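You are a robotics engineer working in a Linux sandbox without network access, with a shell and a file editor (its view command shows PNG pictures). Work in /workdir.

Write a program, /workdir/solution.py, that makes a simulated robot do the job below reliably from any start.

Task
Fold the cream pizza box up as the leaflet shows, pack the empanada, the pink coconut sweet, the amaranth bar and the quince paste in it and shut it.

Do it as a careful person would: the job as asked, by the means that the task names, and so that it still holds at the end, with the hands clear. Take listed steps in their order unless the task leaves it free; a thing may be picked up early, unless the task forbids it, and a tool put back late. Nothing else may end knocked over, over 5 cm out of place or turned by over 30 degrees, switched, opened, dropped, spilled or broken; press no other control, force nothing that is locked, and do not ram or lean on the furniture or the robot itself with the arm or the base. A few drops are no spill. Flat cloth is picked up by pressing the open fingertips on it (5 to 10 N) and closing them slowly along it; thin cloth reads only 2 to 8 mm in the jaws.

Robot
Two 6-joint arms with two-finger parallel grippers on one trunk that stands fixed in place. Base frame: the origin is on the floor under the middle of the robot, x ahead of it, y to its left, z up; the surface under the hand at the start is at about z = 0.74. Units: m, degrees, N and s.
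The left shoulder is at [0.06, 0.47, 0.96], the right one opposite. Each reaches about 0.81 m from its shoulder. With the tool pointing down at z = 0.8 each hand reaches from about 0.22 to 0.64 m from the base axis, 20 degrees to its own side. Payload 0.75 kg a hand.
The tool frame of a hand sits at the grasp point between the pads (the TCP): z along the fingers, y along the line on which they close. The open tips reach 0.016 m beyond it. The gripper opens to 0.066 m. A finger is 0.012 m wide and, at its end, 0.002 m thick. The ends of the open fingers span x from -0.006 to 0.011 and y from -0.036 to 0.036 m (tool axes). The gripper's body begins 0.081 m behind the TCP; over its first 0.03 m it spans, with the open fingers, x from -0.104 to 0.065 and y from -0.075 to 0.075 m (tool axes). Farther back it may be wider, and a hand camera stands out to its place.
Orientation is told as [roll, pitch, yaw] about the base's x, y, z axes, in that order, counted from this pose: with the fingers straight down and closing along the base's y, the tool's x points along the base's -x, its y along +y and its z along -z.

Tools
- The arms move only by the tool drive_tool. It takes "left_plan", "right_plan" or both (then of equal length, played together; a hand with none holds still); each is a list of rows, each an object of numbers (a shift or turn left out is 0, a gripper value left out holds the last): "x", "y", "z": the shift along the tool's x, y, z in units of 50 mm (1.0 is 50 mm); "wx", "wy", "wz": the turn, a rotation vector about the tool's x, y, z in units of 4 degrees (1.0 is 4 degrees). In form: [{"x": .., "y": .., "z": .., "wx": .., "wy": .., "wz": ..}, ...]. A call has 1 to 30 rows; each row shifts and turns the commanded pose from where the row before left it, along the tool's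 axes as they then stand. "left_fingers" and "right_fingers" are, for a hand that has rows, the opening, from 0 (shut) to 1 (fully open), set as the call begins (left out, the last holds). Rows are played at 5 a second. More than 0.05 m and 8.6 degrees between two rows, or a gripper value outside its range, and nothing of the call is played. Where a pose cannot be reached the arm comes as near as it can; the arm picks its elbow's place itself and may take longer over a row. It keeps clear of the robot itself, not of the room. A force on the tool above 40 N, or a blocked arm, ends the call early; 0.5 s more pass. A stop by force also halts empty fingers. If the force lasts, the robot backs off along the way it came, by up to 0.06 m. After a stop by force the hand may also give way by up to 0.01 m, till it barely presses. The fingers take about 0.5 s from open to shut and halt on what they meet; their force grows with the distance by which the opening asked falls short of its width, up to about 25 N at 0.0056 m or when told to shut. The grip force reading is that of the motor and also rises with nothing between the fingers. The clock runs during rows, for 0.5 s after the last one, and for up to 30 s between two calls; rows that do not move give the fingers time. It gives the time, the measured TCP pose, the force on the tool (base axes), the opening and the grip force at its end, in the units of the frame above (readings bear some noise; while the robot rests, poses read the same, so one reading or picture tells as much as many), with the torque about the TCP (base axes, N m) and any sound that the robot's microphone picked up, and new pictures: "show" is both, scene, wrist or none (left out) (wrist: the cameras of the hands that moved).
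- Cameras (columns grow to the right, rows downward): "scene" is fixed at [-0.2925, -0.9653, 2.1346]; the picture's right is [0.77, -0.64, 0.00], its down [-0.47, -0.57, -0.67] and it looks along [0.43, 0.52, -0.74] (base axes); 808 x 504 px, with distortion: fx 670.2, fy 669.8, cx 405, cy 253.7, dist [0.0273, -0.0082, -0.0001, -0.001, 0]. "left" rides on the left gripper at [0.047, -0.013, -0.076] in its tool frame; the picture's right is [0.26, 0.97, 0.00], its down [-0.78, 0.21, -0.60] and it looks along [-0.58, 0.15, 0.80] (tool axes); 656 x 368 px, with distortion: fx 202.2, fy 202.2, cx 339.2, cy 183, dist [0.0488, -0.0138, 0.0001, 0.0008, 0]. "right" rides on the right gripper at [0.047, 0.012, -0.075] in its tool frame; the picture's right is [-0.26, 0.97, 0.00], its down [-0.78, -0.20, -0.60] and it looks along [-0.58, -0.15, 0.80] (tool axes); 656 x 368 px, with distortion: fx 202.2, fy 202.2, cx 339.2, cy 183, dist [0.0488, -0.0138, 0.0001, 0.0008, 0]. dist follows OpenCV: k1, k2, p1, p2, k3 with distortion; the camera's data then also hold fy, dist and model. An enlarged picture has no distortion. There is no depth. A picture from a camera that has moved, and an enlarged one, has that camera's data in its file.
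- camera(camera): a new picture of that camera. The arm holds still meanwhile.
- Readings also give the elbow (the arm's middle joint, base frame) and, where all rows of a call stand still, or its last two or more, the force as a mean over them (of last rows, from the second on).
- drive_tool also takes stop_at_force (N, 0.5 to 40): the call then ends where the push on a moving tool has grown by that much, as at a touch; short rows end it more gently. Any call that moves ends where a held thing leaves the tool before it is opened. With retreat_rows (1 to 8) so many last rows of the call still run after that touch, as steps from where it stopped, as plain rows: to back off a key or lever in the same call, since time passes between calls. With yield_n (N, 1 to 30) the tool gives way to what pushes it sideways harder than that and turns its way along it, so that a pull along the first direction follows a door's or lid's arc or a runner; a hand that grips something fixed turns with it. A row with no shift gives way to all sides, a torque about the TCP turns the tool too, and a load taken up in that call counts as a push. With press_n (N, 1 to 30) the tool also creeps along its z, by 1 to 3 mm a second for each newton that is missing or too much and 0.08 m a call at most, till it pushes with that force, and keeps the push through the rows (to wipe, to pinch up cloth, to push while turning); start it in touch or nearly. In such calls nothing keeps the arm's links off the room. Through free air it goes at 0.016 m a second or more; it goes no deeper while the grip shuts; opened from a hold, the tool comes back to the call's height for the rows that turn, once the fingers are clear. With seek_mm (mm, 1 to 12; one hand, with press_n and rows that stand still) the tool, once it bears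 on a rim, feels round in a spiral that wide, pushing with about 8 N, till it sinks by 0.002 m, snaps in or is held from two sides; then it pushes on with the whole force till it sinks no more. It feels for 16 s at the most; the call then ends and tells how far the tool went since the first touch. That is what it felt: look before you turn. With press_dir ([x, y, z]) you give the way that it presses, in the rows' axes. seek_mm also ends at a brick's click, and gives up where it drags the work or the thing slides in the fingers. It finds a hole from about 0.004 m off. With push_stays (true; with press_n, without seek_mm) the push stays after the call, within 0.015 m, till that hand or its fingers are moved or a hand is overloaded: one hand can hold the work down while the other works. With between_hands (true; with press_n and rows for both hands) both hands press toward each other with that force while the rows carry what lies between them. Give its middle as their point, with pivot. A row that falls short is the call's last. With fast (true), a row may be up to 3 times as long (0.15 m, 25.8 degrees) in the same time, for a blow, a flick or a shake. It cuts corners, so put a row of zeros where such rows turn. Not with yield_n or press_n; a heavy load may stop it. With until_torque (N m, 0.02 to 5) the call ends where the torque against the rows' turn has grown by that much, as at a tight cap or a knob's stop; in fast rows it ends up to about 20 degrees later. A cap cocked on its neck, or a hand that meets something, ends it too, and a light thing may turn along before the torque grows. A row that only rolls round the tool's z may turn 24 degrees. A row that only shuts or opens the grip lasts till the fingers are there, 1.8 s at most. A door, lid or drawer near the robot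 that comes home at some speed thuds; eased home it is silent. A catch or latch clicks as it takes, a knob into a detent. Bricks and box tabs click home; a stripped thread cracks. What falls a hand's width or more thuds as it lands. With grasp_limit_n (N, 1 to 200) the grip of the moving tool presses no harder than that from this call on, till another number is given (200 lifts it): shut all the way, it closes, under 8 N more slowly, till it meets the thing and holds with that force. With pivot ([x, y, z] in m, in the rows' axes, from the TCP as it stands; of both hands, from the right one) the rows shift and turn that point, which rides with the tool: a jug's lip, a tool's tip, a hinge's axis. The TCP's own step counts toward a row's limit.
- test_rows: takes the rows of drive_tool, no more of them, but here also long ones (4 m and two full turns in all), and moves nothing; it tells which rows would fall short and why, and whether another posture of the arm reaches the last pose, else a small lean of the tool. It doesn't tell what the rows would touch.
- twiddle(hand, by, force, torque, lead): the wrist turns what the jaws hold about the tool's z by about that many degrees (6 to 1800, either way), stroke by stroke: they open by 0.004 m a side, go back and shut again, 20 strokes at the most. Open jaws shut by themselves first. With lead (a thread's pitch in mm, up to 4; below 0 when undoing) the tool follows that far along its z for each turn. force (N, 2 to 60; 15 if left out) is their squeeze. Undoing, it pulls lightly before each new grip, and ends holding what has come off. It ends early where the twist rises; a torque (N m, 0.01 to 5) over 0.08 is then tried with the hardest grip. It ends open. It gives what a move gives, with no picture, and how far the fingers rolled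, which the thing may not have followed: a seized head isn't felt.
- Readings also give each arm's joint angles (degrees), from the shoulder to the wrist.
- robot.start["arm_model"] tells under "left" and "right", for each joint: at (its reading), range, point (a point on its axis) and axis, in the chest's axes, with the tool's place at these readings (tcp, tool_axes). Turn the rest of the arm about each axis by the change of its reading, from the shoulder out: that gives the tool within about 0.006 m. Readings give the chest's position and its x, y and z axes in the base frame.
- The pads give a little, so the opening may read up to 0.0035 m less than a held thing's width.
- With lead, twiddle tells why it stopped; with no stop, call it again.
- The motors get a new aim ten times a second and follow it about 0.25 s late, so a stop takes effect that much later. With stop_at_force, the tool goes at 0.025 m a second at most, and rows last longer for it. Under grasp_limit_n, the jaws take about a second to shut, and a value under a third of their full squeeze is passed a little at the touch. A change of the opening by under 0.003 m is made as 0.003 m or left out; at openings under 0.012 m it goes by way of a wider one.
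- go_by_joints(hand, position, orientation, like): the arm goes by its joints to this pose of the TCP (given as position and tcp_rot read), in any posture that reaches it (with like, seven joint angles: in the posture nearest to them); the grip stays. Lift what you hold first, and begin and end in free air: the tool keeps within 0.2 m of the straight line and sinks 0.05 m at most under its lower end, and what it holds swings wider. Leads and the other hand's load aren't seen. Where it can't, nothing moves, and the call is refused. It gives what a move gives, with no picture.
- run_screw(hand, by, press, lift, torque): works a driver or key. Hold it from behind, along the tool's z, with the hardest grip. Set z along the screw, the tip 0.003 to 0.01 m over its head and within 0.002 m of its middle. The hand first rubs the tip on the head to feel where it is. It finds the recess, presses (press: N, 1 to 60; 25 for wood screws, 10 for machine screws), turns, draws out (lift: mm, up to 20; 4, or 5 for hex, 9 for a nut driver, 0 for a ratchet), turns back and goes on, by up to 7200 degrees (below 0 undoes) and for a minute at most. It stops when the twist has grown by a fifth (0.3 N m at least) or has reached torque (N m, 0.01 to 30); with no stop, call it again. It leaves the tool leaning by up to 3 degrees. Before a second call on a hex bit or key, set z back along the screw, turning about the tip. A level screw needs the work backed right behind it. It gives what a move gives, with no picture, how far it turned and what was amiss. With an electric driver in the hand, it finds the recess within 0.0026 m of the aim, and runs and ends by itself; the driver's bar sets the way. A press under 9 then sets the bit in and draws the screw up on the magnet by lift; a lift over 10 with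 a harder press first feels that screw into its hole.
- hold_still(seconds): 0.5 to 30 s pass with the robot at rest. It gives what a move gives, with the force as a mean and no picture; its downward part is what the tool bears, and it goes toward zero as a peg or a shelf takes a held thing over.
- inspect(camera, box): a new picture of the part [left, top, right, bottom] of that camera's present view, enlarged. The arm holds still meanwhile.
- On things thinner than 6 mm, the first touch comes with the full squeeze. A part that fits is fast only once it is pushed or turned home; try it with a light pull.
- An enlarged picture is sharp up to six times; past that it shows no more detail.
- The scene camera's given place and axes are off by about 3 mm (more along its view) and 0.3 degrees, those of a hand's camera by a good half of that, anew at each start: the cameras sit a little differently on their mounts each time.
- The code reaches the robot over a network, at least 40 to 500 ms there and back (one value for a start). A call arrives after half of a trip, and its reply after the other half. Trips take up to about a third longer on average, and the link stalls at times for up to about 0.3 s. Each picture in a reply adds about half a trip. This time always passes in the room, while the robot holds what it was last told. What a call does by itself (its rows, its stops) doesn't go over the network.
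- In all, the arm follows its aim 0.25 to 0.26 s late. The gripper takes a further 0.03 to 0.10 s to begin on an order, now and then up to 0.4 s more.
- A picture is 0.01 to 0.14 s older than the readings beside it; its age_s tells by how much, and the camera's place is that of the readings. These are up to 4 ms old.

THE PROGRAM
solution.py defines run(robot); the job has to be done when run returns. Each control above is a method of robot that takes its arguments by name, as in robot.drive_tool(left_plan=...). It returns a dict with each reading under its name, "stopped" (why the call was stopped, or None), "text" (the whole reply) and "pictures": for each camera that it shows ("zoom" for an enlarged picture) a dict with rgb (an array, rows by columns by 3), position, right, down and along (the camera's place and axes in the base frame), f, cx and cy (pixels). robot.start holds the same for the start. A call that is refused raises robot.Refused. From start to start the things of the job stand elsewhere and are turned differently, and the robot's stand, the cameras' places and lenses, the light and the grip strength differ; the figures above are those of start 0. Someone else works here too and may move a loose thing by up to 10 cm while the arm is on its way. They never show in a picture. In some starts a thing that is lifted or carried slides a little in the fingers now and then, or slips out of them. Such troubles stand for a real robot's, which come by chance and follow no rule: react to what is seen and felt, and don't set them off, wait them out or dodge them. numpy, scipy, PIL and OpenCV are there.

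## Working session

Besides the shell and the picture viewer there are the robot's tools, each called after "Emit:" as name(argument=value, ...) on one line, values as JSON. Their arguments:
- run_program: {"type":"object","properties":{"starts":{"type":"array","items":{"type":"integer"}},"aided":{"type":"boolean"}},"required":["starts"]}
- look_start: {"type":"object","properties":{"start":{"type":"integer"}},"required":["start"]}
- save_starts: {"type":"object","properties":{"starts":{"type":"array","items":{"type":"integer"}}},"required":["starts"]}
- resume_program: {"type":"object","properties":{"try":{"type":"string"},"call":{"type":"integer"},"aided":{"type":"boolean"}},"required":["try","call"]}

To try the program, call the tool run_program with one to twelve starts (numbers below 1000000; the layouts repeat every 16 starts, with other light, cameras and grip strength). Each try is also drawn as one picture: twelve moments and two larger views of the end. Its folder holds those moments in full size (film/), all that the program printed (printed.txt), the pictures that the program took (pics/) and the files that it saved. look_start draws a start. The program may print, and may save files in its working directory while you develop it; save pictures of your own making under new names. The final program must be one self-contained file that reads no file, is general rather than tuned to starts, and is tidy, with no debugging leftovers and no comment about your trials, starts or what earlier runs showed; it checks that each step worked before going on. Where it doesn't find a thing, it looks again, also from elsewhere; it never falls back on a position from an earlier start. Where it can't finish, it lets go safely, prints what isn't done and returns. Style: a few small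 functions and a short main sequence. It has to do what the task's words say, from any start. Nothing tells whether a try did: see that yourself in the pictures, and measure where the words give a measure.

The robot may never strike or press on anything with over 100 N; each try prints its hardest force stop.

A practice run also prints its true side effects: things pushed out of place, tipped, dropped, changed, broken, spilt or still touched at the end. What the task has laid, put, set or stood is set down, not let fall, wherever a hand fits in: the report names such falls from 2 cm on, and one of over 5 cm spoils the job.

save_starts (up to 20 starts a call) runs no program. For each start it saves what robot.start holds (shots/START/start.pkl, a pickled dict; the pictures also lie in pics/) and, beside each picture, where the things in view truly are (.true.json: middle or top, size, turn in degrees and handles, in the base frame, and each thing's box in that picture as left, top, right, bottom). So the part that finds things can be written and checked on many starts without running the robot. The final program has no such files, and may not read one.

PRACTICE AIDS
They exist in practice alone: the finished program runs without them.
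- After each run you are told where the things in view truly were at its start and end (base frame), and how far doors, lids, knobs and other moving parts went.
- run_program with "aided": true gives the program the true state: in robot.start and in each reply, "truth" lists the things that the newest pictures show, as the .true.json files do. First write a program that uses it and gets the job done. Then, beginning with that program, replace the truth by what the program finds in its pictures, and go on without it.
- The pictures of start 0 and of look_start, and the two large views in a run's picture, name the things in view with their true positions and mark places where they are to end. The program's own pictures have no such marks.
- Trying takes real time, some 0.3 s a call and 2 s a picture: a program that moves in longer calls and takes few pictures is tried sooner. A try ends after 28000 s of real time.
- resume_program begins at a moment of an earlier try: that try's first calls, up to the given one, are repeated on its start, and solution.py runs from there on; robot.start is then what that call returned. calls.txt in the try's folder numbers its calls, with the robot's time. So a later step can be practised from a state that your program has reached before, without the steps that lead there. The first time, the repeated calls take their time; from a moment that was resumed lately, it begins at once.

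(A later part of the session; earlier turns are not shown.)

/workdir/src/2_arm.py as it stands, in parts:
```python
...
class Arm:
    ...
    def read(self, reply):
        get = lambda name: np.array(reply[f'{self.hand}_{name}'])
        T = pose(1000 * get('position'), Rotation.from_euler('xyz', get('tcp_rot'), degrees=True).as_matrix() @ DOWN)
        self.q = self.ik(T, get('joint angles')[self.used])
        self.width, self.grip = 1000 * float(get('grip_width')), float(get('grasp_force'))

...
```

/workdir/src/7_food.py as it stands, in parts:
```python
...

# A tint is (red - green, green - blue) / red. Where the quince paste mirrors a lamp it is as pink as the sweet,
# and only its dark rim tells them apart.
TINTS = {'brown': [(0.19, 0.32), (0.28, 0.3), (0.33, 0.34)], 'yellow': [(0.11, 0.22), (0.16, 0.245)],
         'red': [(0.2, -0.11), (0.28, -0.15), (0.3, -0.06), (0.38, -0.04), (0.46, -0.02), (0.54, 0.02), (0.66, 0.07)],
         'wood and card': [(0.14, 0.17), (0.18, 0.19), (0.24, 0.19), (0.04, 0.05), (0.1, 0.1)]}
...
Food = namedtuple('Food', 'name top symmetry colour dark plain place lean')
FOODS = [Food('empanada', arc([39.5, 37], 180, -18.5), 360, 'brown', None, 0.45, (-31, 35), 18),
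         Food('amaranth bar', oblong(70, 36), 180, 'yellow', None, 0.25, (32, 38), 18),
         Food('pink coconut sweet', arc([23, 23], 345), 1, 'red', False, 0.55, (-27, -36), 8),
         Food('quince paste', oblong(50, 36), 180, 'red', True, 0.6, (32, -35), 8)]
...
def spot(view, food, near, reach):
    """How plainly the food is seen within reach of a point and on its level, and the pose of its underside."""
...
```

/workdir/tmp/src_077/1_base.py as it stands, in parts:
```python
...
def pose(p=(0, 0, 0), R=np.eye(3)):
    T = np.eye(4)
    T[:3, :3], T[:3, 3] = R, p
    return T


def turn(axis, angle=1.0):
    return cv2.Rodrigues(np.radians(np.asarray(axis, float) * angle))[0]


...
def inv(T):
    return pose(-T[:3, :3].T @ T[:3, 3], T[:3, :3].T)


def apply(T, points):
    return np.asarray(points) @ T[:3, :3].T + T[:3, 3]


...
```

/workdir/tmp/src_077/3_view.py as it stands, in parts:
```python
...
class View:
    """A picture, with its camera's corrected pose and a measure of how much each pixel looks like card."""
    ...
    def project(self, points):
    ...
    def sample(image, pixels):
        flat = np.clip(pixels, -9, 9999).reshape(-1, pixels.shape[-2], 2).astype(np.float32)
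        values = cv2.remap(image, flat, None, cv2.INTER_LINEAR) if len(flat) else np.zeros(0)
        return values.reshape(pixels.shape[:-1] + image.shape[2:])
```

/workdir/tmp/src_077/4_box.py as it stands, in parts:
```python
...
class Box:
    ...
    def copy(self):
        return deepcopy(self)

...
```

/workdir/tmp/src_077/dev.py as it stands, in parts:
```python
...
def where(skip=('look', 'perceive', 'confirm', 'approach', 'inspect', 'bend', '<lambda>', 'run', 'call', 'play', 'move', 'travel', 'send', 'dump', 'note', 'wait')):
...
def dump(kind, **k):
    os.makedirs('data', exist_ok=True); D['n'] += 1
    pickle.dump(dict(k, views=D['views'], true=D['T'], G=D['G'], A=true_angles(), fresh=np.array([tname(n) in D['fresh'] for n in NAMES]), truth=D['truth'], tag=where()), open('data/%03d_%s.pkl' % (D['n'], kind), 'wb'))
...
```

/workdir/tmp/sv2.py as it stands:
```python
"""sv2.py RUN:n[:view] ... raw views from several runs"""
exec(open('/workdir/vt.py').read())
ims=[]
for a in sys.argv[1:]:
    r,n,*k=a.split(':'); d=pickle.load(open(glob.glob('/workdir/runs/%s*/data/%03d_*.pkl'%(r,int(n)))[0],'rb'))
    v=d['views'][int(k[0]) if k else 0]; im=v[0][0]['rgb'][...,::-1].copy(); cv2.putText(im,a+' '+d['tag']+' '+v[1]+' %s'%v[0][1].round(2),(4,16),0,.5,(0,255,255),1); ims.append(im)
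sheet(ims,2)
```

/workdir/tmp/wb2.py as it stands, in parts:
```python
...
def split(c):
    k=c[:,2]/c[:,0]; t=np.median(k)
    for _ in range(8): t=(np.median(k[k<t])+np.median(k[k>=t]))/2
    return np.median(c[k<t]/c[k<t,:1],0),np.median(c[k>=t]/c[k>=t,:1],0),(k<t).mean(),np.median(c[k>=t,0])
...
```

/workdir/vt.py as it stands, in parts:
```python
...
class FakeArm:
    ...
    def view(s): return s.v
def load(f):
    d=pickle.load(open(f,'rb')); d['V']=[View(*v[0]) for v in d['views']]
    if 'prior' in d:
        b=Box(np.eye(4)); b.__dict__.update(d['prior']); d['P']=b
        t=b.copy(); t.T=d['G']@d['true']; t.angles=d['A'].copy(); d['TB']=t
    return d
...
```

View /workdir/tmp/b.png

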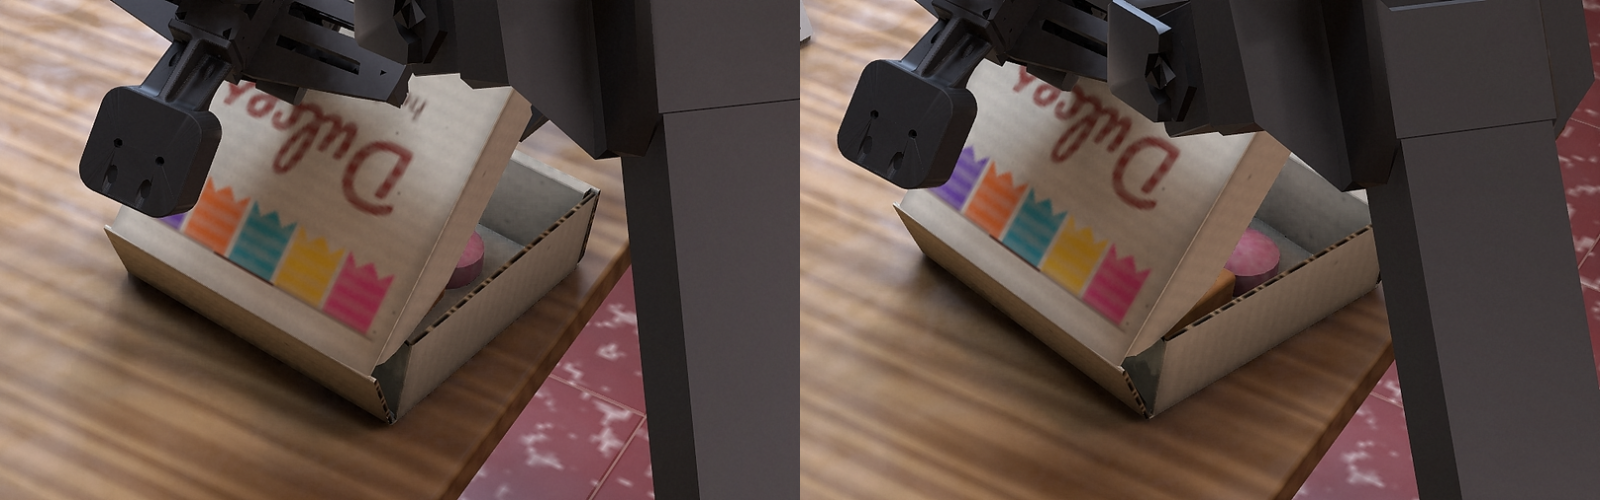

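View /workdir/tmp/a.png

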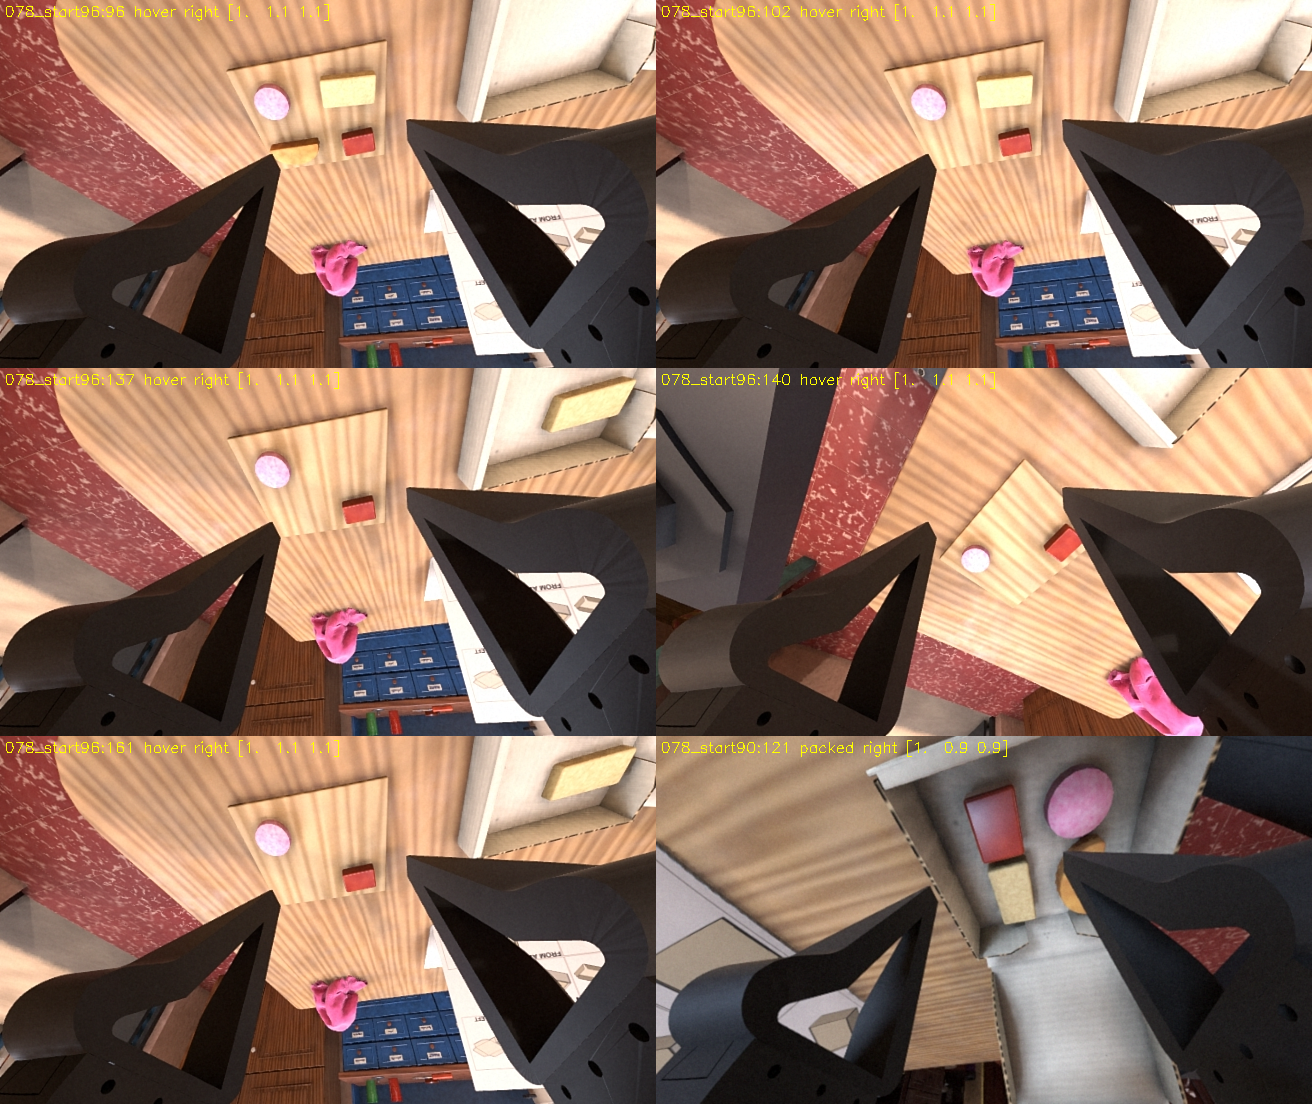

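```bash
cd /workdir
cat fv2.py; cat vt.py; cat > tmp/fc.py <<'E'
"""collect raw colours of the foods' tops in all food dumps"""
exec(open('/workdir/vt.py').read()); exec(open('/workdir/src/7_food.py').read())
out=[]
for f in sorted(glob.glob('/workdir/runs/0[67]*_start*/data/*_food.pkl')):
    d=pickle.load(open(f,'rb'))
    if d['G'] is None or not d['views']: continue
    v=View(*d['views'][-1][0]); food=[x for x in FOODS if x.name==d['food']][0]; t=d['truth'].get(food.name)
    if t is None or d['tag'] not in ('hover','packed'): continue
    R=d['G']@pose([1000*t['centre'][0],1000*t['centre'][1],1000*t['foot_top_z'][0]],turn(Z,t['yaw']))
    P=apply(R,np.insert(np.vstack([food.top*.45,food.top*.2]),2,19,axis=1))[None]; px=v.project(P)
    if v.sample(v.clear,px).min()<.99 or apply(inv(v.T),P)[...,2].min()<25: continue
    out.append((f.split('/')[3],int(f.split('/')[-1][:3]),food.name,d['tag'],np.median(v.sample(v.raw,px)[0],0),d['views'][-1][0][1]))
pickle.dump(out,open('/workdir/tmp/fc.pkl','wb')); print(len(out))
E
time python3 tmp/fc.py
```

```text
"""fv2.py RUNS: true/false food scores with new gains"""
exec(open('/workdir/vt.py').read()); exec(open('/workdir/src/7_food.py').read())
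from collections import defaultdict
from multiprocessing import Pool
def false_score(v,food,near,reach,R):
    c=v.clear.copy(); pts=np.vstack([v.project(apply(R,np.insert(food.top*1.15,2,z,axis=1))) for z in (0,21)])
    if (apply(inv(v.T),R[:3,3])[2]>25): cv2.fillConvexPoly(v.clear,cv2.convexHull(pts.clip(-3000,3000).astype(np.int32)),0)
    s=spot(v,food,near,reach); v.clear=c; return s
def one(r):
    fs=sorted(glob.glob(r+'/data/*cal.pkl')); out=[]
    if len(fs)<2: return out
    d=pickle.load(open(fs[-1],'rb')); g=white_balance([View(*v[0]) for v in d['views']])
    for f in sorted(glob.glob(r+'/data/*food.pkl')):
        d=pickle.load(open(f,'rb')); food=[x for x in FOODS if x.name==d['food']][0]; t=d['truth'].get(food.name)
        if t is None: continue
        R=d['G']@pose([1000*t['centre'][0],1000*t['centre'][1],1000*t['foot_top_z'][0]],turn(Z,t['yaw'])); p,_,C,m=d['views'][-1][0]; v=View(p,g,C,m); near=np.r_[d['near'],749][:3]
        inreach=np.abs(R[:2,3]-near[:2]).max()<d['reach']; px=v.project(R[:3,3]+14*Z); vis=v.sample(v.clear,v.project(apply(R,np.insert(food.top*.7,2,20,axis=1)))[None]).mean()
        ts,T=spot(v,food,np.r_[R[:2,3],near[2]],10); fsx,F=false_score(v,food,near,d['reach'],R)
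        out.append((r.split('/')[3][:3]+r.split('start')[1]+':'+f.split('/')[-1][:3],d['tag']+('0' if d['reach']>200 else ''),food.name[:4],ts if inreach and vis>.9 else np.nan,fsx,np.linalg.norm((T-R)[:2,3])))
    return out
if __name__=='__main__':
    runs=[r for a in sys.argv[1:] for r in sorted(glob.glob(f'/workdir/runs/{a}*'))]
    rows=sum(Pool(2).map(one,runs),[]); G=defaultdict(list)
    for r in rows: G[r[2],r[1]].append(r)
    for k in sorted(G):
        t=sorted([r for r in G[k] if r[3]==r[3]],key=lambda r:r[3]); f=sorted(G[k],key=lambda r:-r[4])
        print(*k,len(t),'true',*['%.2f(%s)'%(r[3],r[0]) for r in t[:2]],'med %.2f'%np.median([r[3] for r in t] or [0]),'| false',*['%.2f(%s)'%(r[4],r[0]) for r in f[:2]],'err %.1f'%np.percentile([r[5] for r in t] or [0],90))
"""Offline helpers for the tracker."""
import pickle,sys,time,glob,json
for f in sorted(glob.glob('/workdir/src/[1-5]_*.py')): exec(compile(open(f).read(),f,'exec'))
np.set_printoptions(precision=1,suppress=True,linewidth=200)
def tname(n): return 'cream pizza box '+{'flap':'lid flap','left wing':'left lid wing','right wing':'right lid wing'}.get(n,n)
SH=dict(zip(NAMES,'- FW WT IW BW LID LF SL FL BL WL SR FR BR WR'.split()))
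def overlay(view,box,s=2):
    im=cv2.resize(view.rgb.clip(0,255).astype(np.uint8)[...,::-1],None,fx=s,fy=s,interpolation=cv2.INTER_CUBIC).copy()
    m=cv2.resize(view.clear,None,fx=s,fy=s)<0.5; im[m]=im[m]//2+np.array([50,0,0],np.uint8)
    panel,mid,half,across,kind=box.outline(view.T[:3,3])
    ok=apply(inv(view.T),mid)[:,2]>25
    for a,b,k in zip(view.project(mid-0.4*half)[ok],view.project(mid+0.4*half)[ok],kind[ok]):
        if np.abs(a).max()<2000: cv2.line(im,tuple(np.round(((a+.5)*s-.5)*16).astype(int)),tuple(np.round(((b+.5)*s-.5)*16).astype(int)),{1:(0,255,0),0:(0,0,255),-1:(255,255,0)}[k],1,cv2.LINE_AA,4)
    return im
def sheet(ims,cols,out='/workdir/tmp/a.png'):
    while len(ims)%cols: ims.append(np.zeros_like(ims[0]))
    cv2.imwrite(out,np.vstack([np.hstack(ims[r:r+cols]) for r in range(0,len(ims),cols)]))
class FakeArm:
    def __init__(s,v,o=None): s.v=v; s.other=o; s.calibrated=v is not None
    def view(s): return s.v
def load(f):
    d=pickle.load(open(f,'rb')); d['V']=[View(*v[0]) for v in d['views']]
    if 'prior' in d:
        b=Box(np.eye(4)); b.__dict__.update(d['prior']); d['P']=b
        t=b.copy(); t.T=d['G']@d['true']; t.angles=d['A'].copy(); d['TB']=t
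    return d
def relook(d,box=None):
    b=(box or d['P']).copy(); a=FakeArm(d['V'][0],FakeArm(d["V"][1] if len(d["V"])>1 else None)); ok=look(a,b,*d['args'][0],**d['args'][1]); return ok,b
1044
real	0m13.670s
user	0m12.448s
sys	0m0.753s
```

```bash
cd /workdir && cat > tmp/fc2.py <<'E'
import pickle,numpy as np
import matplotlib; matplotlib.use('Agg'); import matplotlib.pyplot as plt
D=pickle.load(open('/workdir/tmp/fc.pkl','rb'))
fig,ax=plt.subplots(2,4,figsize=(16,8))
for i,n in enumerate(['empanada','amaranth bar','pink coconut sweet','quince paste']):
    d=[x for x in D if x[2]==n]; raw=np.array([x[4] for x in d]); c=raw*np.array([x[5] for x in d]); t=np.stack([c[:,0]-c[:,1],c[:,1]-c[:,2]],-1)/c[:,:1]
    col=['r' if x[0]=='078_start96' else 'b' if x[3]=='hover' else 'g' for x in d]
    ax[0,i].scatter(raw[:,0],t[:,0],c=col,s=8); ax[1,i].scatter(raw[:,0],t[:,1],c=col,s=8); ax[0,i].set_title(n)
    print(n,[(x[0][4:],x[1],x[4].round().astype(int).tolist()) for x in d if x[4][0]>245][:14])
plt.tight_layout(); plt.savefig('/workdir/tmp/a.png',dpi=80)
E
python3 tmp/fc2.py
```

```text
Traceback (most recent call last):
  File "/workdir/tmp/fc2.py", line 2, in <module>
    import matplotlib; matplotlib.use('Agg'); import matplotlib.pyplot as plt
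    ^^^^^^^^^^^^^^^^^
ModuleNotFoundError: No module named 'matplotlib'
```

```bash
cd /workdir && cat > tmp/fc2.py <<'E'
import pickle,numpy as np,cv2
D=pickle.load(open('/workdir/tmp/fc.pkl','rb'))
def plot(x,y,col,xr,yr,title):
    im=np.full((330,400,3),255,np.uint8)
    P=lambda a,b:(int(30+(a-xr[0])/(xr[1]-xr[0])*360),int(310-(b-yr[0])/(yr[1]-yr[0])*290))
    for b in np.arange(np.ceil(yr[0]*10)/10,yr[1],.1): cv2.line(im,P(xr[0],b),P(xr[1],b),(220,220,220)); cv2.putText(im,'%.1f'%b,(0,P(0,b)[1]),0,.35,(0,0,0))
    for a in range(50,260,50): cv2.line(im,P(a,yr[0]),P(a,yr[1]),(220,220,220)); cv2.putText(im,str(a),(P(a,0)[0]-10,325),0,.35,(0,0,0))
    for a,b,c in zip(x,y,col): cv2.circle(im,P(a,b),2,c,-1)
    cv2.putText(im,title,(30,14),0,.45,(0,0,0)); return im
A,B=[],[]
for i,n in enumerate(['empanada','amaranth bar','pink coconut sweet','quince paste']):
    d=[x for x in D if x[2]==n]; raw=np.array([x[4] for x in d]); c=raw*np.array([x[5] for x in d]); t=np.stack([c[:,0]-c[:,1],c[:,1]-c[:,2]],-1)/c[:,:1]
    col=[(0,0,255) if x[0]=='078_start96' else (255,0,0) if x[3]=='hover' else (0,160,0) for x in d]
    A.append(plot(raw[:,0],t[:,0],col,(30,260),(-.15,.75),n+' r-g')); B.append(plot(raw[:,0],t[:,1],col,(30,260),(-.3,.5),n+' g-b'))
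    print(n,[(x[0][9:],x[1],x[4].round().astype(int).tolist()) for x in d if x[4][0]>240][::3][:12])
cv2.imwrite('/workdir/tmp/a.png',np.vstack([np.hstack(A),np.hstack(B)]))
print({x[0][9:]:x[5].round(2).tolist()[1:] for x in D})
E
python3 tmp/fc2.py
```

```text
empanada [('16', 107, [240, 175, 109]), ('51', 96, [254, 208, 128]), ('54', 113, [251, 185, 118]), ('80', 125, [243, 178, 105]), ('87', 95, [240, 174, 107]), ('96', 96, [254, 212, 134])]
amaranth bar [('16', 133, [250, 228, 182]), ('20', 142, [247, 223, 170]), ('51', 102, [243, 212, 158]), ('51', 125, [244, 223, 171]), ('54', 114, [254, 243, 198]), ('80', 126, [253, 235, 176]), ('81', 117, [250, 226, 179]), ('81', 138, [250, 228, 182]), ('82', 131, [243, 215, 159]), ('86', 105, [242, 221, 176]), ('87', 119, [247, 222, 174]), ('96', 102, [254, 254, 200])]
pink coconut sweet [('16', 119, [252, 201, 243]), ('20', 115, [249, 191, 234]), ('20', 132, [254, 195, 228]), ('20', 159, [241, 173, 204]), ('20', 185, [253, 181, 213]), ('29', 125, [250, 192, 231]), ('33', 100, [240, 170, 201]), ('51', 112, [254, 219, 254]), ('54', 100, [254, 225, 254]), ('58', 98, [241, 165, 197]), ('65', 106, [248, 199, 253]), ('71', 111, [250, 192, 237])]
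quince paste [('20', 133, [252, 224, 253])]
{'9': [0.98, 0.93], '15': [0.93, 0.9], '16': [0.99, 0.96], '20': [0.96, 0.93], '24': [0.86, 0.76], '26': [0.99, 0.98], '29': [0.96, 0.95], '18': [1.04, 1.08], '27': [1.02, 1.05], '33': [1.02, 1.02], '37': [0.97, 0.93], '44': [0.98, 0.94], '46': [1.01, 1.09], '51': [0.97, 0.97], '48': [0.97, 0.96], '52': [1.01, 1.03], '54': [0.95, 0.88], '55': [1.0, 0.96], '57': [0.95, 0.88], '58': [1.04, 1.08], '61': [1.03, 1.09], '63': [0.82, 0.71], '64': [0.95, 0.89], '65': [0.91, 0.79], '66': [0.93, 0.87], '67': [0.98, 0.95], '68': [0.99, 1.01], '69': [0.96, 0.91], '70': [0.94, 0.89], '71': [0.95, 0.89], '72': [1.03, 1.1], '73': [0.91, 0.84], '74': [0.97, 0.95], '75': [0.95, 0.84], '76': [0.93, 0.89], '77': [0.99, 0.97], '79': [0.96, 0.88], '80': [0.95, 0.94], '81': [0.95, 0.88], '82': [1.01, 1.05], '83': [0.94, 0.89], '84': [0.98, 0.97], '85': [0.96, 0.92], '86': [0.95, 0.91], '87': [0.98, 0.95], '88': [1.0, 1.01], '89': [0.88, 0.78], '90': [0.95, 0.91], '91': [0.98, 1.01], '92': [0.94, 0.85], '93': [0.98, 0.97], '94': [0.99, 1.01], '95': [1.01, 1.03], '96': [1.06, 1.12], '98': [1.03, 1.07]}
```

View /workdir/tmp/a.png

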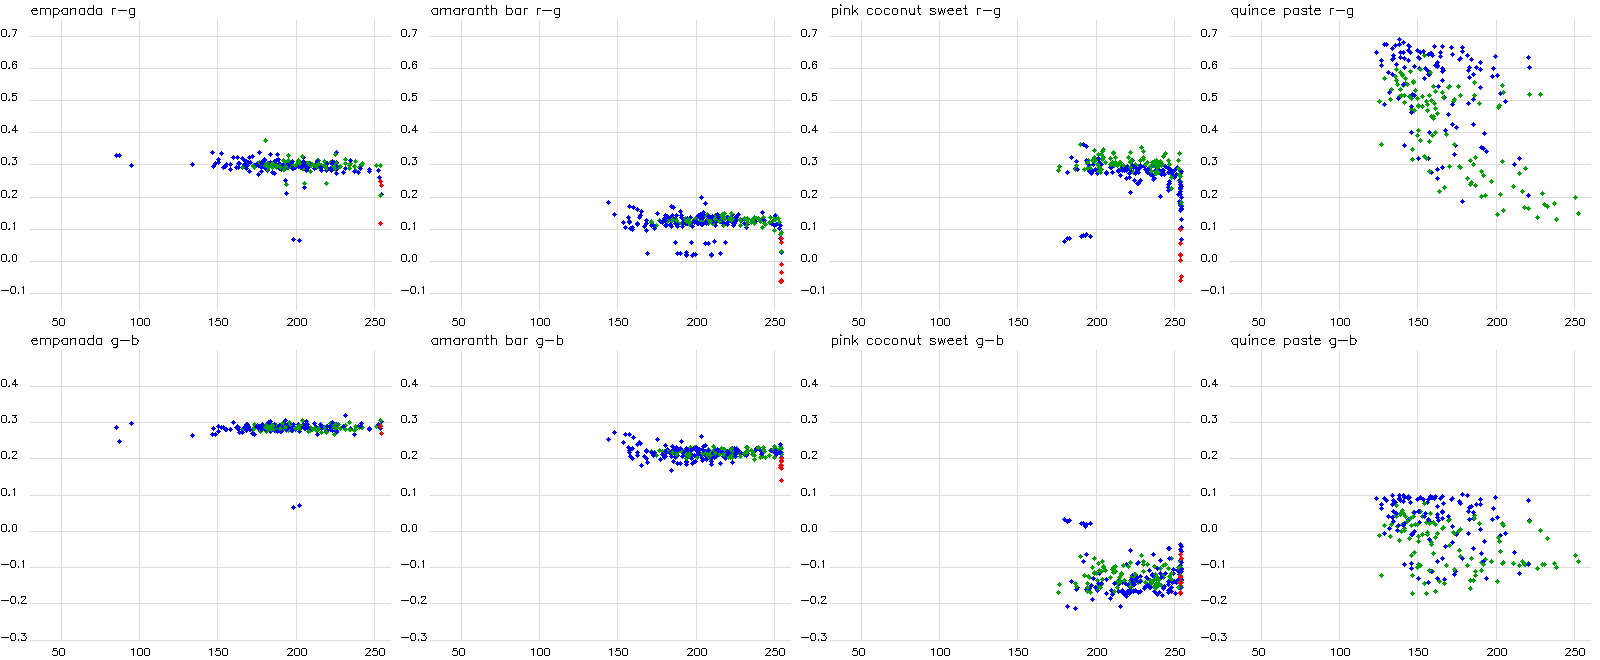

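```bash
cd /workdir && cat > tmp/ex.py <<'E'
exec(open('/workdir/vt.py').read())
rows=[]
for r in sorted(glob.glob('/workdir/runs/07[4578]_start*')):
    M=[];S=[]
    for f in sorted(glob.glob(r+'/data/*_food.pkl')):
        d=pickle.load(open(f,'rb')); im=d['views'][-1][0][0]['rgb'].astype(float)
        if d['tag']=='hover': M.append(im.mean()); S.append((im[...,0]>250).mean())
    if M: rows.append((np.max(S),r.split('start')[1],np.mean(M),np.std(M),np.mean(S)))
for x in sorted(rows)[::-1][:14]: print('%.3f %s mean %.0f sd %.0f sat %.3f'%x)
print('means',sorted(round(x[2]) for x in rows))
E
python3 tmp/ex.py; python3 tmp/sv2.py 078_start96:97 078_start96:104 078_start96:105 078_start96:124 078_start96:130 078_start96:131
```

```text
0.399 96 mean 122 sd 8 sat 0.196
0.083 80 mean 103 sd 8 sat 0.035
0.068 88 mean 101 sd 6 sat 0.027
0.062 81 mean 100 sd 9 sat 0.022
0.060 87 mean 101 sd 7 sat 0.021
0.055 82 mean 99 sd 9 sat 0.029
0.049 85 mean 98 sd 8 sat 0.008
0.045 65 mean 97 sd 8 sat 0.016
0.033 79 mean 92 sd 7 sat 0.004
0.027 54 mean 106 sd 10 sat 0.011
0.023 71 mean 87 sd 6 sat 0.003
0.020 90 mean 90 sd 6 sat 0.005
0.020 92 mean 83 sd 9 sat 0.005
0.016 72 mean 84 sd 5 sat 0.002
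means [72, 72, 73, 74, 75, 77, 77, 79, 79, 79, 80, 82, 82, 83, 84, 84, 84, 85, 85, 86, 87, 90, 90, 90, 91, 92, 94, 95, 95, 96, 97, 98, 98, 99, 100, 100, 101, 101, 103, 103, 106, 122]
```

View /workdir/tmp/a.png

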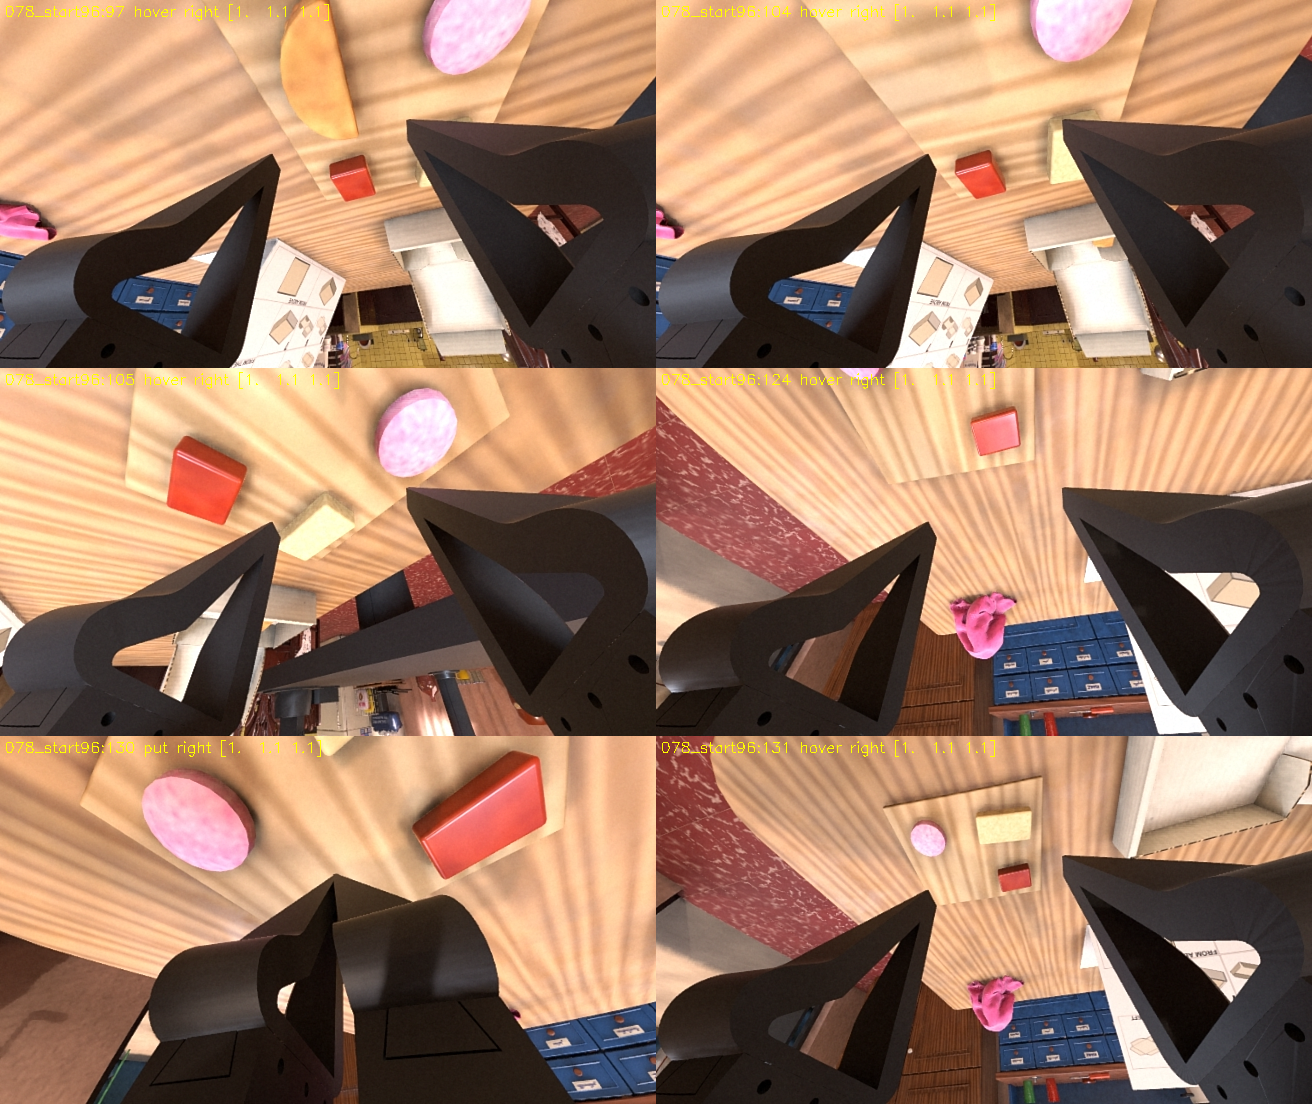

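```bash
cd /workdir && cat > tmp/ex2.py <<'E'
exec(open('/workdir/vt.py').read()); exec(open('/workdir/src/7_food.py').read())
def ring(food,k): return food.top*k
rows={}
for r in sorted(glob.glob('/workdir/runs/07[458]_start*')):
    for f in sorted(glob.glob(r+'/data/*_food.pkl')):
        d=pickle.load(open(f,'rb')); v=View(*d['views'][-1][0]); food=[x for x in FOODS if x.name==d['food']][0]; t=d['truth'].get(food.name)
        if d['tag']!='hover' or t is None: continue
        R=d['G']@pose([1000*t['centre'][0],1000*t['centre'][1],1000*t['foot_top_z'][0]],turn(Z,t['yaw']))
        if R[2,3]<746: continue
        P=apply(R,np.insert(np.vstack([food.top*.45,food.top*.2]),2,19,axis=1))[None]; px=v.project(P)
        if v.sample(v.clear,px).min()<.99: continue
        c=np.median(v.sample(v.rgb,px)[0],0)
        st=np.arange(-70,71,2.); g=np.stack([*np.meshgrid(st,st),np.full((71,71),14)],-1)+R[:3,3]; q=v.project(g); ok=v.sample(v.clear,q)>.99
        w=np.median(v.sample(v.rgb,q)[ok],0)
        rows.setdefault(food.name,[]).append(np.r_[c/w[2],w/w[2],c.max()])
        if '96' in r[-2:] and food.name[0] in 'ap': print(f[-12:-9],food.name[:4],(c/d['views'][-1][0][1]).round(),(w/d['views'][-1][0][1]).round())
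np.set_printoptions(precision=2)
for n,a in rows.items():
    a=np.array(a); a=a[a[:,6]<248]; print(n,len(a)); print(np.percentile(a[:,:6],[3,50,97],axis=0))
E
python3 tmp/ex2.py
```

```text
102 amar [254. 254. 200.] [237. 183. 139.]
105 amar [255. 255. 209.] [248. 186. 133.]
109 amar [254. 248. 190.] [225. 174. 132.]
113 amar [255. 254. 199.] [232. 180. 137.]
118 amar [255. 254. 196.] [230. 178. 135.]
121 amar [254. 254. 199.] [234. 181. 138.]
127 amar [255. 255. 201.] [234. 181. 138.]
131 amar [255. 242. 185.] [218. 168. 128.]
132 amar [255. 226. 169.] [223. 169. 125.]
137 pink [254. 234. 253.] [244. 192. 148.]
140 pink [254. 254. 254.] [252. 210. 163.]
144 pink [254. 216. 243.] [227. 176. 136.]
145 pink [254. 251. 254.] [245. 193. 149.]
148 pink [254. 251. 254.] [250. 202. 158.]
154 pink [254. 238. 254.] [248. 196. 151.]
157 pink [254. 235. 253.] [236. 186. 145.]
161 pink [254. 226. 252.] [238. 186. 143.]
164 pink [254. 239. 254.] [241. 190. 147.]
empanada 66
[[1.88 1.29 0.79 1.69 1.34 1.  ]
 [2.16 1.51 0.9  1.76 1.38 1.  ]
 [2.38 1.65 0.97 1.88 1.45 1.  ]]
amaranth bar 65
[[1.91 1.67 1.24 1.6  1.28 1.  ]
 [2.09 1.83 1.38 1.67 1.32 1.  ]
 [2.37 2.04 1.52 1.75 1.37 1.  ]]
pink coconut sweet 55
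[[2.14 1.54 1.84 1.59 1.28 1.  ]
 [2.35 1.72 2.04 1.66 1.32 1.  ]
 [2.67 1.87 2.3  1.82 1.39 1.  ]]
quince paste 65
[[1.46 0.52 0.36 1.61 1.28 1.  ]
 [1.7  0.69 0.59 1.71 1.33 1.  ]
 [1.91 1.28 1.49 1.84 1.37 1.  ]]
```

```bash
cd /workdir && nproc && cat > fv3.py <<'E'
"""fv3.py VARIANT GAIN STRIDE RUNS: true/false food scores, pictures brightened to a mean of GAIN (0: as they are)"""
exec(open('/workdir/vt.py').read()); exec(open('/workdir/src/7_food.py').read())
if sys.argv[1]!='-': exec(open(sys.argv[1]).read())
from collections import defaultdict
from multiprocessing import Pool
cv2.setNumThreads(1)
GAIN,STRIDE=float(sys.argv[2]),int(sys.argv[3])
def false_score(v,food,near,reach,R):
    c=v.clear.copy(); pts=np.vstack([v.project(apply(R,np.insert(food.top*1.15,2,z,axis=1))) for z in (0,21)])
    if (apply(inv(v.T),R[:3,3])[2]>25): cv2.fillConvexPoly(v.clear,cv2.convexHull(pts.clip(-3000,3000).astype(np.int32)),0)
    s=spot(v,food,near,reach); v.clear=c; return s
def one(r):
    out=[]; fs=sorted(glob.glob(r+'/data/*food.pkl')); D=[pickle.load(open(f,'rb')) for f in fs]
    M=[d['views'][-1][0][0]['rgb'].mean() for d in D if d['tag']=='hover']
    if not M: return out
    k=GAIN/np.mean(M) if GAIN else 1; o=int(r.split('start')[1])%STRIDE
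    for f,d in list(zip(fs,D))[o::STRIDE]:
        food=[x for x in FOODS if x.name==d['food']][0]; t=d['truth'].get(food.name)
        if t is None: continue
        R=d['G']@pose([1000*t['centre'][0],1000*t['centre'][1],1000*t['foot_top_z'][0]],turn(Z,t['yaw'])); p,g,C,m=d['views'][-1][0]
        if k>1: p=dict(p,rgb=(p['rgb']*k).clip(0,254.6).round())
        v=View(p,g,C,m); near=np.r_[d['near'],749][:3]
        inreach=np.abs(R[:2,3]-near[:2]).max()<d['reach']; vis=v.sample(v.clear,v.project(apply(R,np.insert(food.top*.7,2,20,axis=1)))[None]).mean()
        if 12<t.get('tilt',0)<168 or abs(R[2,3]-near[2])>12: vis=0
        ts,T=spot(v,food,np.r_[R[:2,3],near[2]],10); fsx,F=false_score(v,food,near,d['reach'],R)
        out.append((r.split('/')[3][1:3]+'.'+r.split('start')[1]+':'+f.split('/')[-1][:3],d['tag']+('0' if d['reach']>200 else ''),food.name[:4],ts if inreach and vis>.9 else np.nan,fsx,np.linalg.norm((T-R)[:2,3]),food.plain))
    return out
if __name__=='__main__':
    runs=[r for a in sys.argv[4:] for r in sorted(glob.glob(f'/workdir/runs/{a}*'))]
    rows=sum(Pool(2).map(one,runs,1),[]); G=defaultdict(list)
    for r in rows: G[r[2],r[1]].append(r)
    for k in sorted(G):
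        if k[1]=='put': continue
        t=sorted([r for r in G[k] if r[3]==r[3]],key=lambda r:r[3]); f=sorted(G[k],key=lambda r:-r[4])
        print(*k,len(t),'true',*['%.2f(%s)'%(r[3],r[0]) for r in t[:2]],'p15 %.2f med %.2f'%tuple(np.percentile([r[3] for r in t] or [0],[15,50])),'| false',*['%.2f(%s)'%(r[4],r[0]) for r in f[:2]],'err %.1f'%np.percentile([r[5] for r in t] or [0],90),'miss %d fool %d'%(sum(r[3]<r[6] for r in t),sum(r[4]>max(r[6],r[3] if r[3]==r[3] else 0) for r in f)))
E
cat > tmp/v1.py <<'E'
MOST={'wood and card':1.1}
def likeness(view, food, ground):
    pixels = view.project(ground)
    seen = view.sample(view.clear, pixels) * (apply(inv(view.T), ground)[..., 2] > 25) * (ground[..., 0] > 250)
    colour = view.sample(cv2.GaussianBlur(view.rgb, (0, 0), 1), pixels)
    clipped = view.sample(cv2.GaussianBlur(view.raw, (0, 0), 1), pixels) > 247
    def misfit(own, most):
        shade = np.array([1, 1 - own[0], 1 - sum(own)])
        red, green, blue = np.moveaxis(np.where(clipped, np.minimum((colour / shade).max(-1, keepdims=True) * shade, most * colour), colour), -1, 0)
        return ((np.stack([red - green, green - blue], -1) / (red[..., None] + 2) - own) ** 2).sum(-1)
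    near = {name: np.exp(-np.min([misfit(own, MOST.get(name, 1.45)) for own in tints], axis=0) / 0.0015) for name, tints in TINTS.items()}
    chance = seen * near[food.colour] / (sum(near.values()) + 1e-4)
    if food.dark is not None:
        chance *= (cv2.blur(chance * (colour[..., 1] < 0.53 * colour[..., 0]), (25, 25)) > 0.02) == food.dark
    return chance.astype(np.float32)
E
time python3 fv3.py - 0 1 078_start96; python3 fv3.py tmp/v1.py 0 1 078_start96
```

```text
2
amar hover 2 true 0.03(78.96:105) 0.75(78.96:132) p15 0.13 med 0.39 | false 0.36(78.96:105) 0.28(78.96:125) err 9.7 miss 1 fool 7
amar hover0 7 true 0.03(78.96:102) 0.03(78.96:121) p15 0.03 med 0.04 | false 0.48(78.96:124) 0.38(78.96:115) err 13.3 miss 6 fool 8
amar packed 1 true 0.65(78.96:136) p15 0.65 med 0.65 | false 0.04(78.96:136) err 2.8 miss 0 fool 0
empa hover 1 true 0.78(78.96:097) p15 0.78 med 0.78 | false 0.00(78.96:097) err 2.0 miss 0 fool 0
empa hover0 1 true 0.55(78.96:096) p15 0.55 med 0.55 | false 0.11(78.96:096) err 8.2 miss 0 fool 0
empa packed 1 true 0.86(78.96:101) p15 0.86 med 0.86 | false 0.03(78.96:101) err 2.0 miss 0 fool 0
pink hover 1 true 0.23(78.96:145) p15 0.23 med 0.23 | false 0.00(78.96:145) err 2.0 miss 1 fool 0
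pink hover0 8 true 0.20(78.96:140) 0.22(78.96:148) p15 0.23 med 0.31 | false 0.21(78.96:155) 0.08(78.96:138) err 4.8 miss 7 fool 0
amar hover 2 true 0.20(78.96:132) 0.61(78.96:105) p15 0.26 med 0.40 | false 0.08(78.96:128) 0.07(78.96:105) err 2.0 miss 1 fool 0
amar hover0 7 true 0.24(78.96:131) 0.60(78.96:109) p15 0.57 med 0.80 | false 0.52(78.96:115) 0.13(78.96:111) err 2.0 miss 1 fool 1
amar packed 1 true 0.38(78.96:136) p15 0.38 med 0.38 | false 0.04(78.96:136) err 2.8 miss 0 fool 0
empa hover 1 true 0.59(78.96:097) p15 0.59 med 0.59 | false 0.00(78.96:097) err 4.5 miss 0 fool 0
empa hover0 1 true 0.44(78.96:096) p15 0.44 med 0.44 | false 0.11(78.96:096) err 8.2 miss 1 fool 0
empa packed 1 true 0.85(78.96:101) p15 0.85 med 0.85 | false 0.03(78.96:101) err 2.0 miss 0 fool 0
pink hover 1 true 0.93(78.96:145) p15 0.93 med 0.93 | false 0.01(78.96:145) err 2.0 miss 0 fool 0
pink hover0 8 true 0.90(78.96:148) 0.90(78.96:140) p15 0.90 med 0.93 | false 0.55(78.96:159) 0.46(78.96:147) err 2.8 miss 0 fool 0
real	0m6.018s
user	0m5.793s
sys	0m0.375s
```

```bash
cd /workdir && cat > tmp/v2.py <<'E'
import os
GL={'wood and card':float(os.environ.get('W',1.12))}
def likeness(view, food, ground):
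    pixels = view.project(ground)
    seen = view.sample(view.clear, pixels) * (apply(inv(view.T), ground)[..., 2] > 25) * (ground[..., 0] > 250)
    colour = view.sample(cv2.GaussianBlur(view.rgb, (0, 0), 1), pixels)
    clipped = view.sample(cv2.GaussianBlur(view.raw, (0, 0), 1), pixels) > 247
    light = cv2.blur(seen * colour[..., 0], (45, 45)) / (cv2.blur(seen, (45, 45)) + 0.01)
    def misfit(own, most):
        shade = np.array([1, 1 - own[0], 1 - sum(own)])
        level = np.minimum((colour / shade).max(-1), most * light)
        red, green, blue = np.moveaxis(np.maximum(colour, clipped * level[..., None] * shade), -1, 0)
        return ((np.stack([red - green, green - blue], -1) / (red[..., None] + 2) - own) ** 2).sum(-1)
    near = {name: np.exp(-np.min([misfit(own, GL.get(name, float(os.environ.get('F',1.5)))) for own in tints], axis=0) / 0.0015) for name, tints in TINTS.items()}
    chance = seen * near[food.colour] / (sum(near.values()) + 1e-4)
    if food.dark is not None:
        chance *= (cv2.blur(chance * (colour[..., 1] < 0.53 * colour[..., 0]), (25, 25)) > 0.02) == food.dark
    return chance.astype(np.float32)
E
for w in 1.1 1.2; do W=$w python3 fv3.py tmp/v2.py 0 1 078_start96; done; time python3 fv3.py - 0 2 074 075 078_start8; python3 fv3.py tmp/v2.py 0 2 074 075 078_start8
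```

```text
amar hover 2 true 0.64(78.96:105) 0.71(78.96:132) p15 0.65 med 0.67 | false 0.26(78.96:105) 0.24(78.96:125) err 2.0 miss 0 fool 0
amar hover0 7 true 0.83(78.96:102) 0.83(78.96:127) p15 0.83 med 0.85 | false 0.58(78.96:115) 0.32(78.96:131) err 2.0 miss 0 fool 2
amar packed 1 true 0.67(78.96:136) p15 0.67 med 0.67 | false 0.05(78.96:136) err 2.8 miss 0 fool 0
empa hover 1 true 0.59(78.96:097) p15 0.59 med 0.59 | false 0.00(78.96:097) err 2.0 miss 0 fool 0
empa hover0 1 true 0.45(78.96:096) p15 0.45 med 0.45 | false 0.11(78.96:096) err 8.2 miss 1 fool 0
empa packed 1 true 0.85(78.96:101) p15 0.85 med 0.85 | false 0.03(78.96:101) err 2.0 miss 0 fool 0
pink hover 1 true 0.93(78.96:145) p15 0.93 med 0.93 | false 0.01(78.96:145) err 2.0 miss 0 fool 0
pink hover0 8 true 0.90(78.96:148) 0.91(78.96:140) p15 0.91 med 0.93 | false 0.59(78.96:159) 0.56(78.96:147) err 2.8 miss 0 fool 2
amar hover 2 true 0.41(78.96:132) 0.54(78.96:105) p15 0.43 med 0.47 | false 0.06(78.96:105) 0.06(78.96:128) err 2.0 miss 0 fool 0
amar hover0 7 true 0.70(78.96:131) 0.76(78.96:109) p15 0.76 med 0.81 | false 0.33(78.96:115) 0.18(78.96:118) err 2.0 miss 0 fool 1
amar packed 1 true 0.66(78.96:136) p15 0.66 med 0.66 | false 0.04(78.96:136) err 2.8 miss 0 fool 0
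empa hover 1 true 0.59(78.96:097) p15 0.59 med 0.59 | false 0.00(78.96:097) err 2.0 miss 0 fool 0
empa hover0 1 true 0.45(78.96:096) p15 0.45 med 0.45 | false 0.11(78.96:096) err 8.2 miss 1 fool 0
empa packed 1 true 0.85(78.96:101) p15 0.85 med 0.85 | false 0.03(78.96:101) err 2.0 miss 0 fool 0
pink hover 1 true 0.93(78.96:145) p15 0.93 med 0.93 | false 0.01(78.96:145) err 2.0 miss 0 fool 0
pink hover0 8 true 0.88(78.96:140) 0.89(78.96:148) p15 0.89 med 0.93 | false 0.51(78.96:159) 0.51(78.96:139) err 2.8 miss 0 fool 0
amar hover 13 true 0.44(74.57:131) 0.54(75.75:117) p15 0.54 med 0.58 | false 0.17(75.65:096) 0.16(75.75:115) err 2.8 miss 0 fool 0
amar hover0 13 true 0.38(78.88:100) 0.43(75.74:094) p15 0.46 med 0.55 | false 0.10(75.70:096) 0.08(75.64:112) err 4.5 miss 0 fool 0
amar packed 20 true 0.44(74.57:150) 0.51(78.89:120) p15 0.60 med 0.67 | false 0.10(75.73:103) 0.06(78.89:105) err 2.1 miss 0 fool 0
empa hover 12 true 0.85(75.73:093) 0.86(78.89:095) p15 0.87 med 0.88 | false 0.04(75.75:109) 0.03(75.65:090) err 3.9 miss 0 fool 0
empa hover0 14 true 0.66(75.70:090) 0.67(78.86:099) p15 0.72 med 0.84 | false 0.19(74.24:127) 0.19(75.72:089) err 6.0 miss 0 fool 0
empa packed 29 true 0.86(75.65:094) 0.86(75.66:115) p15 0.86 med 0.88 | false 0.28(75.65:094) 0.19(75.73:097) err 4.5 miss 0 fool 0
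pink hover 9 true 0.90(78.89:107) 0.91(75.73:105) p15 0.91 med 0.93 | false 0.00(75.72:103) 0.00(74.63:132) err 2.0 miss 0 fool 0
pink hover0 16 true 0.69(78.87:105) 0.82(75.66:102) p15 0.86 med 0.89 | false 0.31(75.74:100) 0.22(75.66:102) err 4.5 miss 0 fool 0
pink packed 25 true 0.69(74.54:115) 0.83(74.48:124) p15 0.84 med 0.90 | false 0.61(74.58:112) 0.52(78.87:120) err 2.5 miss 0 fool 0
quin hover 8 true 0.84(75.69:115) 0.88(74.61:119) p15 0.88 med 0.89 | false 0.07(75.69:113) 0.00(75.67:127) err 2.2 miss 0 fool 0
quin hover0 17 true 0.80(78.86:117) 0.85(74.58:103) p15 0.85 med 0.87 | false 0.56(75.66:108) 0.37(74.58:103) err 4.5 miss 0 fool 0
quin packed 16 true 0.00(78.89:122) 0.47(75.65:117) p15 0.50 med 0.90 | false 0.00(74.57:147) 0.00(74.57:152) err 9.5 miss 4 fool 0
amar hover 13 true 0.44(74.57:131) 0.54(75.75:117) p15 0.54 med 0.58 | false 0.17(75.65:096) 0.16(75.75:115) err 2.8 miss 0 fool 0
amar hover0 13 true 0.38(78.88:100) 0.43(75.74:094) p15 0.46 med 0.55 | false 0.24(74.54:094) 0.12(78.86:105) err 4.5 miss 0 fool 0
amar packed 20 true 0.44(74.57:150) 0.51(78.89:120) p15 0.60 med 0.67 | false 0.10(75.73:103) 0.06(78.89:105) err 2.1 miss 0 fool 0
empa hover 12 true 0.85(75.73:093) 0.86(78.89:095) p15 0.87 med 0.88 | false 0.04(75.75:109) 0.03(75.65:090) err 3.9 miss 0 fool 0
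empa hover0 14 true 0.66(75.70:090) 0.67(78.86:099) p15 0.74 med 0.84 | false 0.19(74.24:127) 0.19(75.72:089) err 6.2 miss 0 fool 0
empa packed 29 true 0.86(75.65:094) 0.86(75.66:115) p15 0.86 med 0.88 | false 0.28(75.65:094) 0.19(75.73:097) err 4.5 miss 0 fool 0
pink hover 9 true 0.93(75.72:103) 0.93(75.67:121) p15 0.93 med 0.93 | false 0.00(75.72:103) 0.00(74.63:132) err 2.0 miss 0 fool 0
pink hover0 16 true 0.82(75.66:102) 0.87(78.87:105) p15 0.88 med 0.91 | false 0.45(75.74:100) 0.21(75.66:102) err 4.5 miss 0 fool 0
pink packed 25 true 0.69(74.54:115) 0.80(74.48:124) p15 0.84 med 0.90 | false 0.44(74.58:112) 0.43(78.87:120) err 2.5 miss 0 fool 0
quin hover 8 true 0.86(75.69:115) 0.88(74.61:119) p15 0.88 med 0.89 | false 0.07(75.69:113) 0.00(75.67:127) err 2.2 miss 0 fool 0
quin hover0 17 true 0.80(78.86:117) 0.85(74.58:103) p15 0.85 med 0.87 | false 0.62(75.66:108) 0.37(74.58:103) err 4.5 miss 0 fool 0
quin packed 16 true 0.00(78.89:122) 0.58(75.75:138) p15 0.59 med 0.90 | false 0.00(74.57:147) 0.00(74.57:152) err 9.0 miss 3 fool 0
real	0m10.461s
user	0m18.892s
sys	0m1.057s
```

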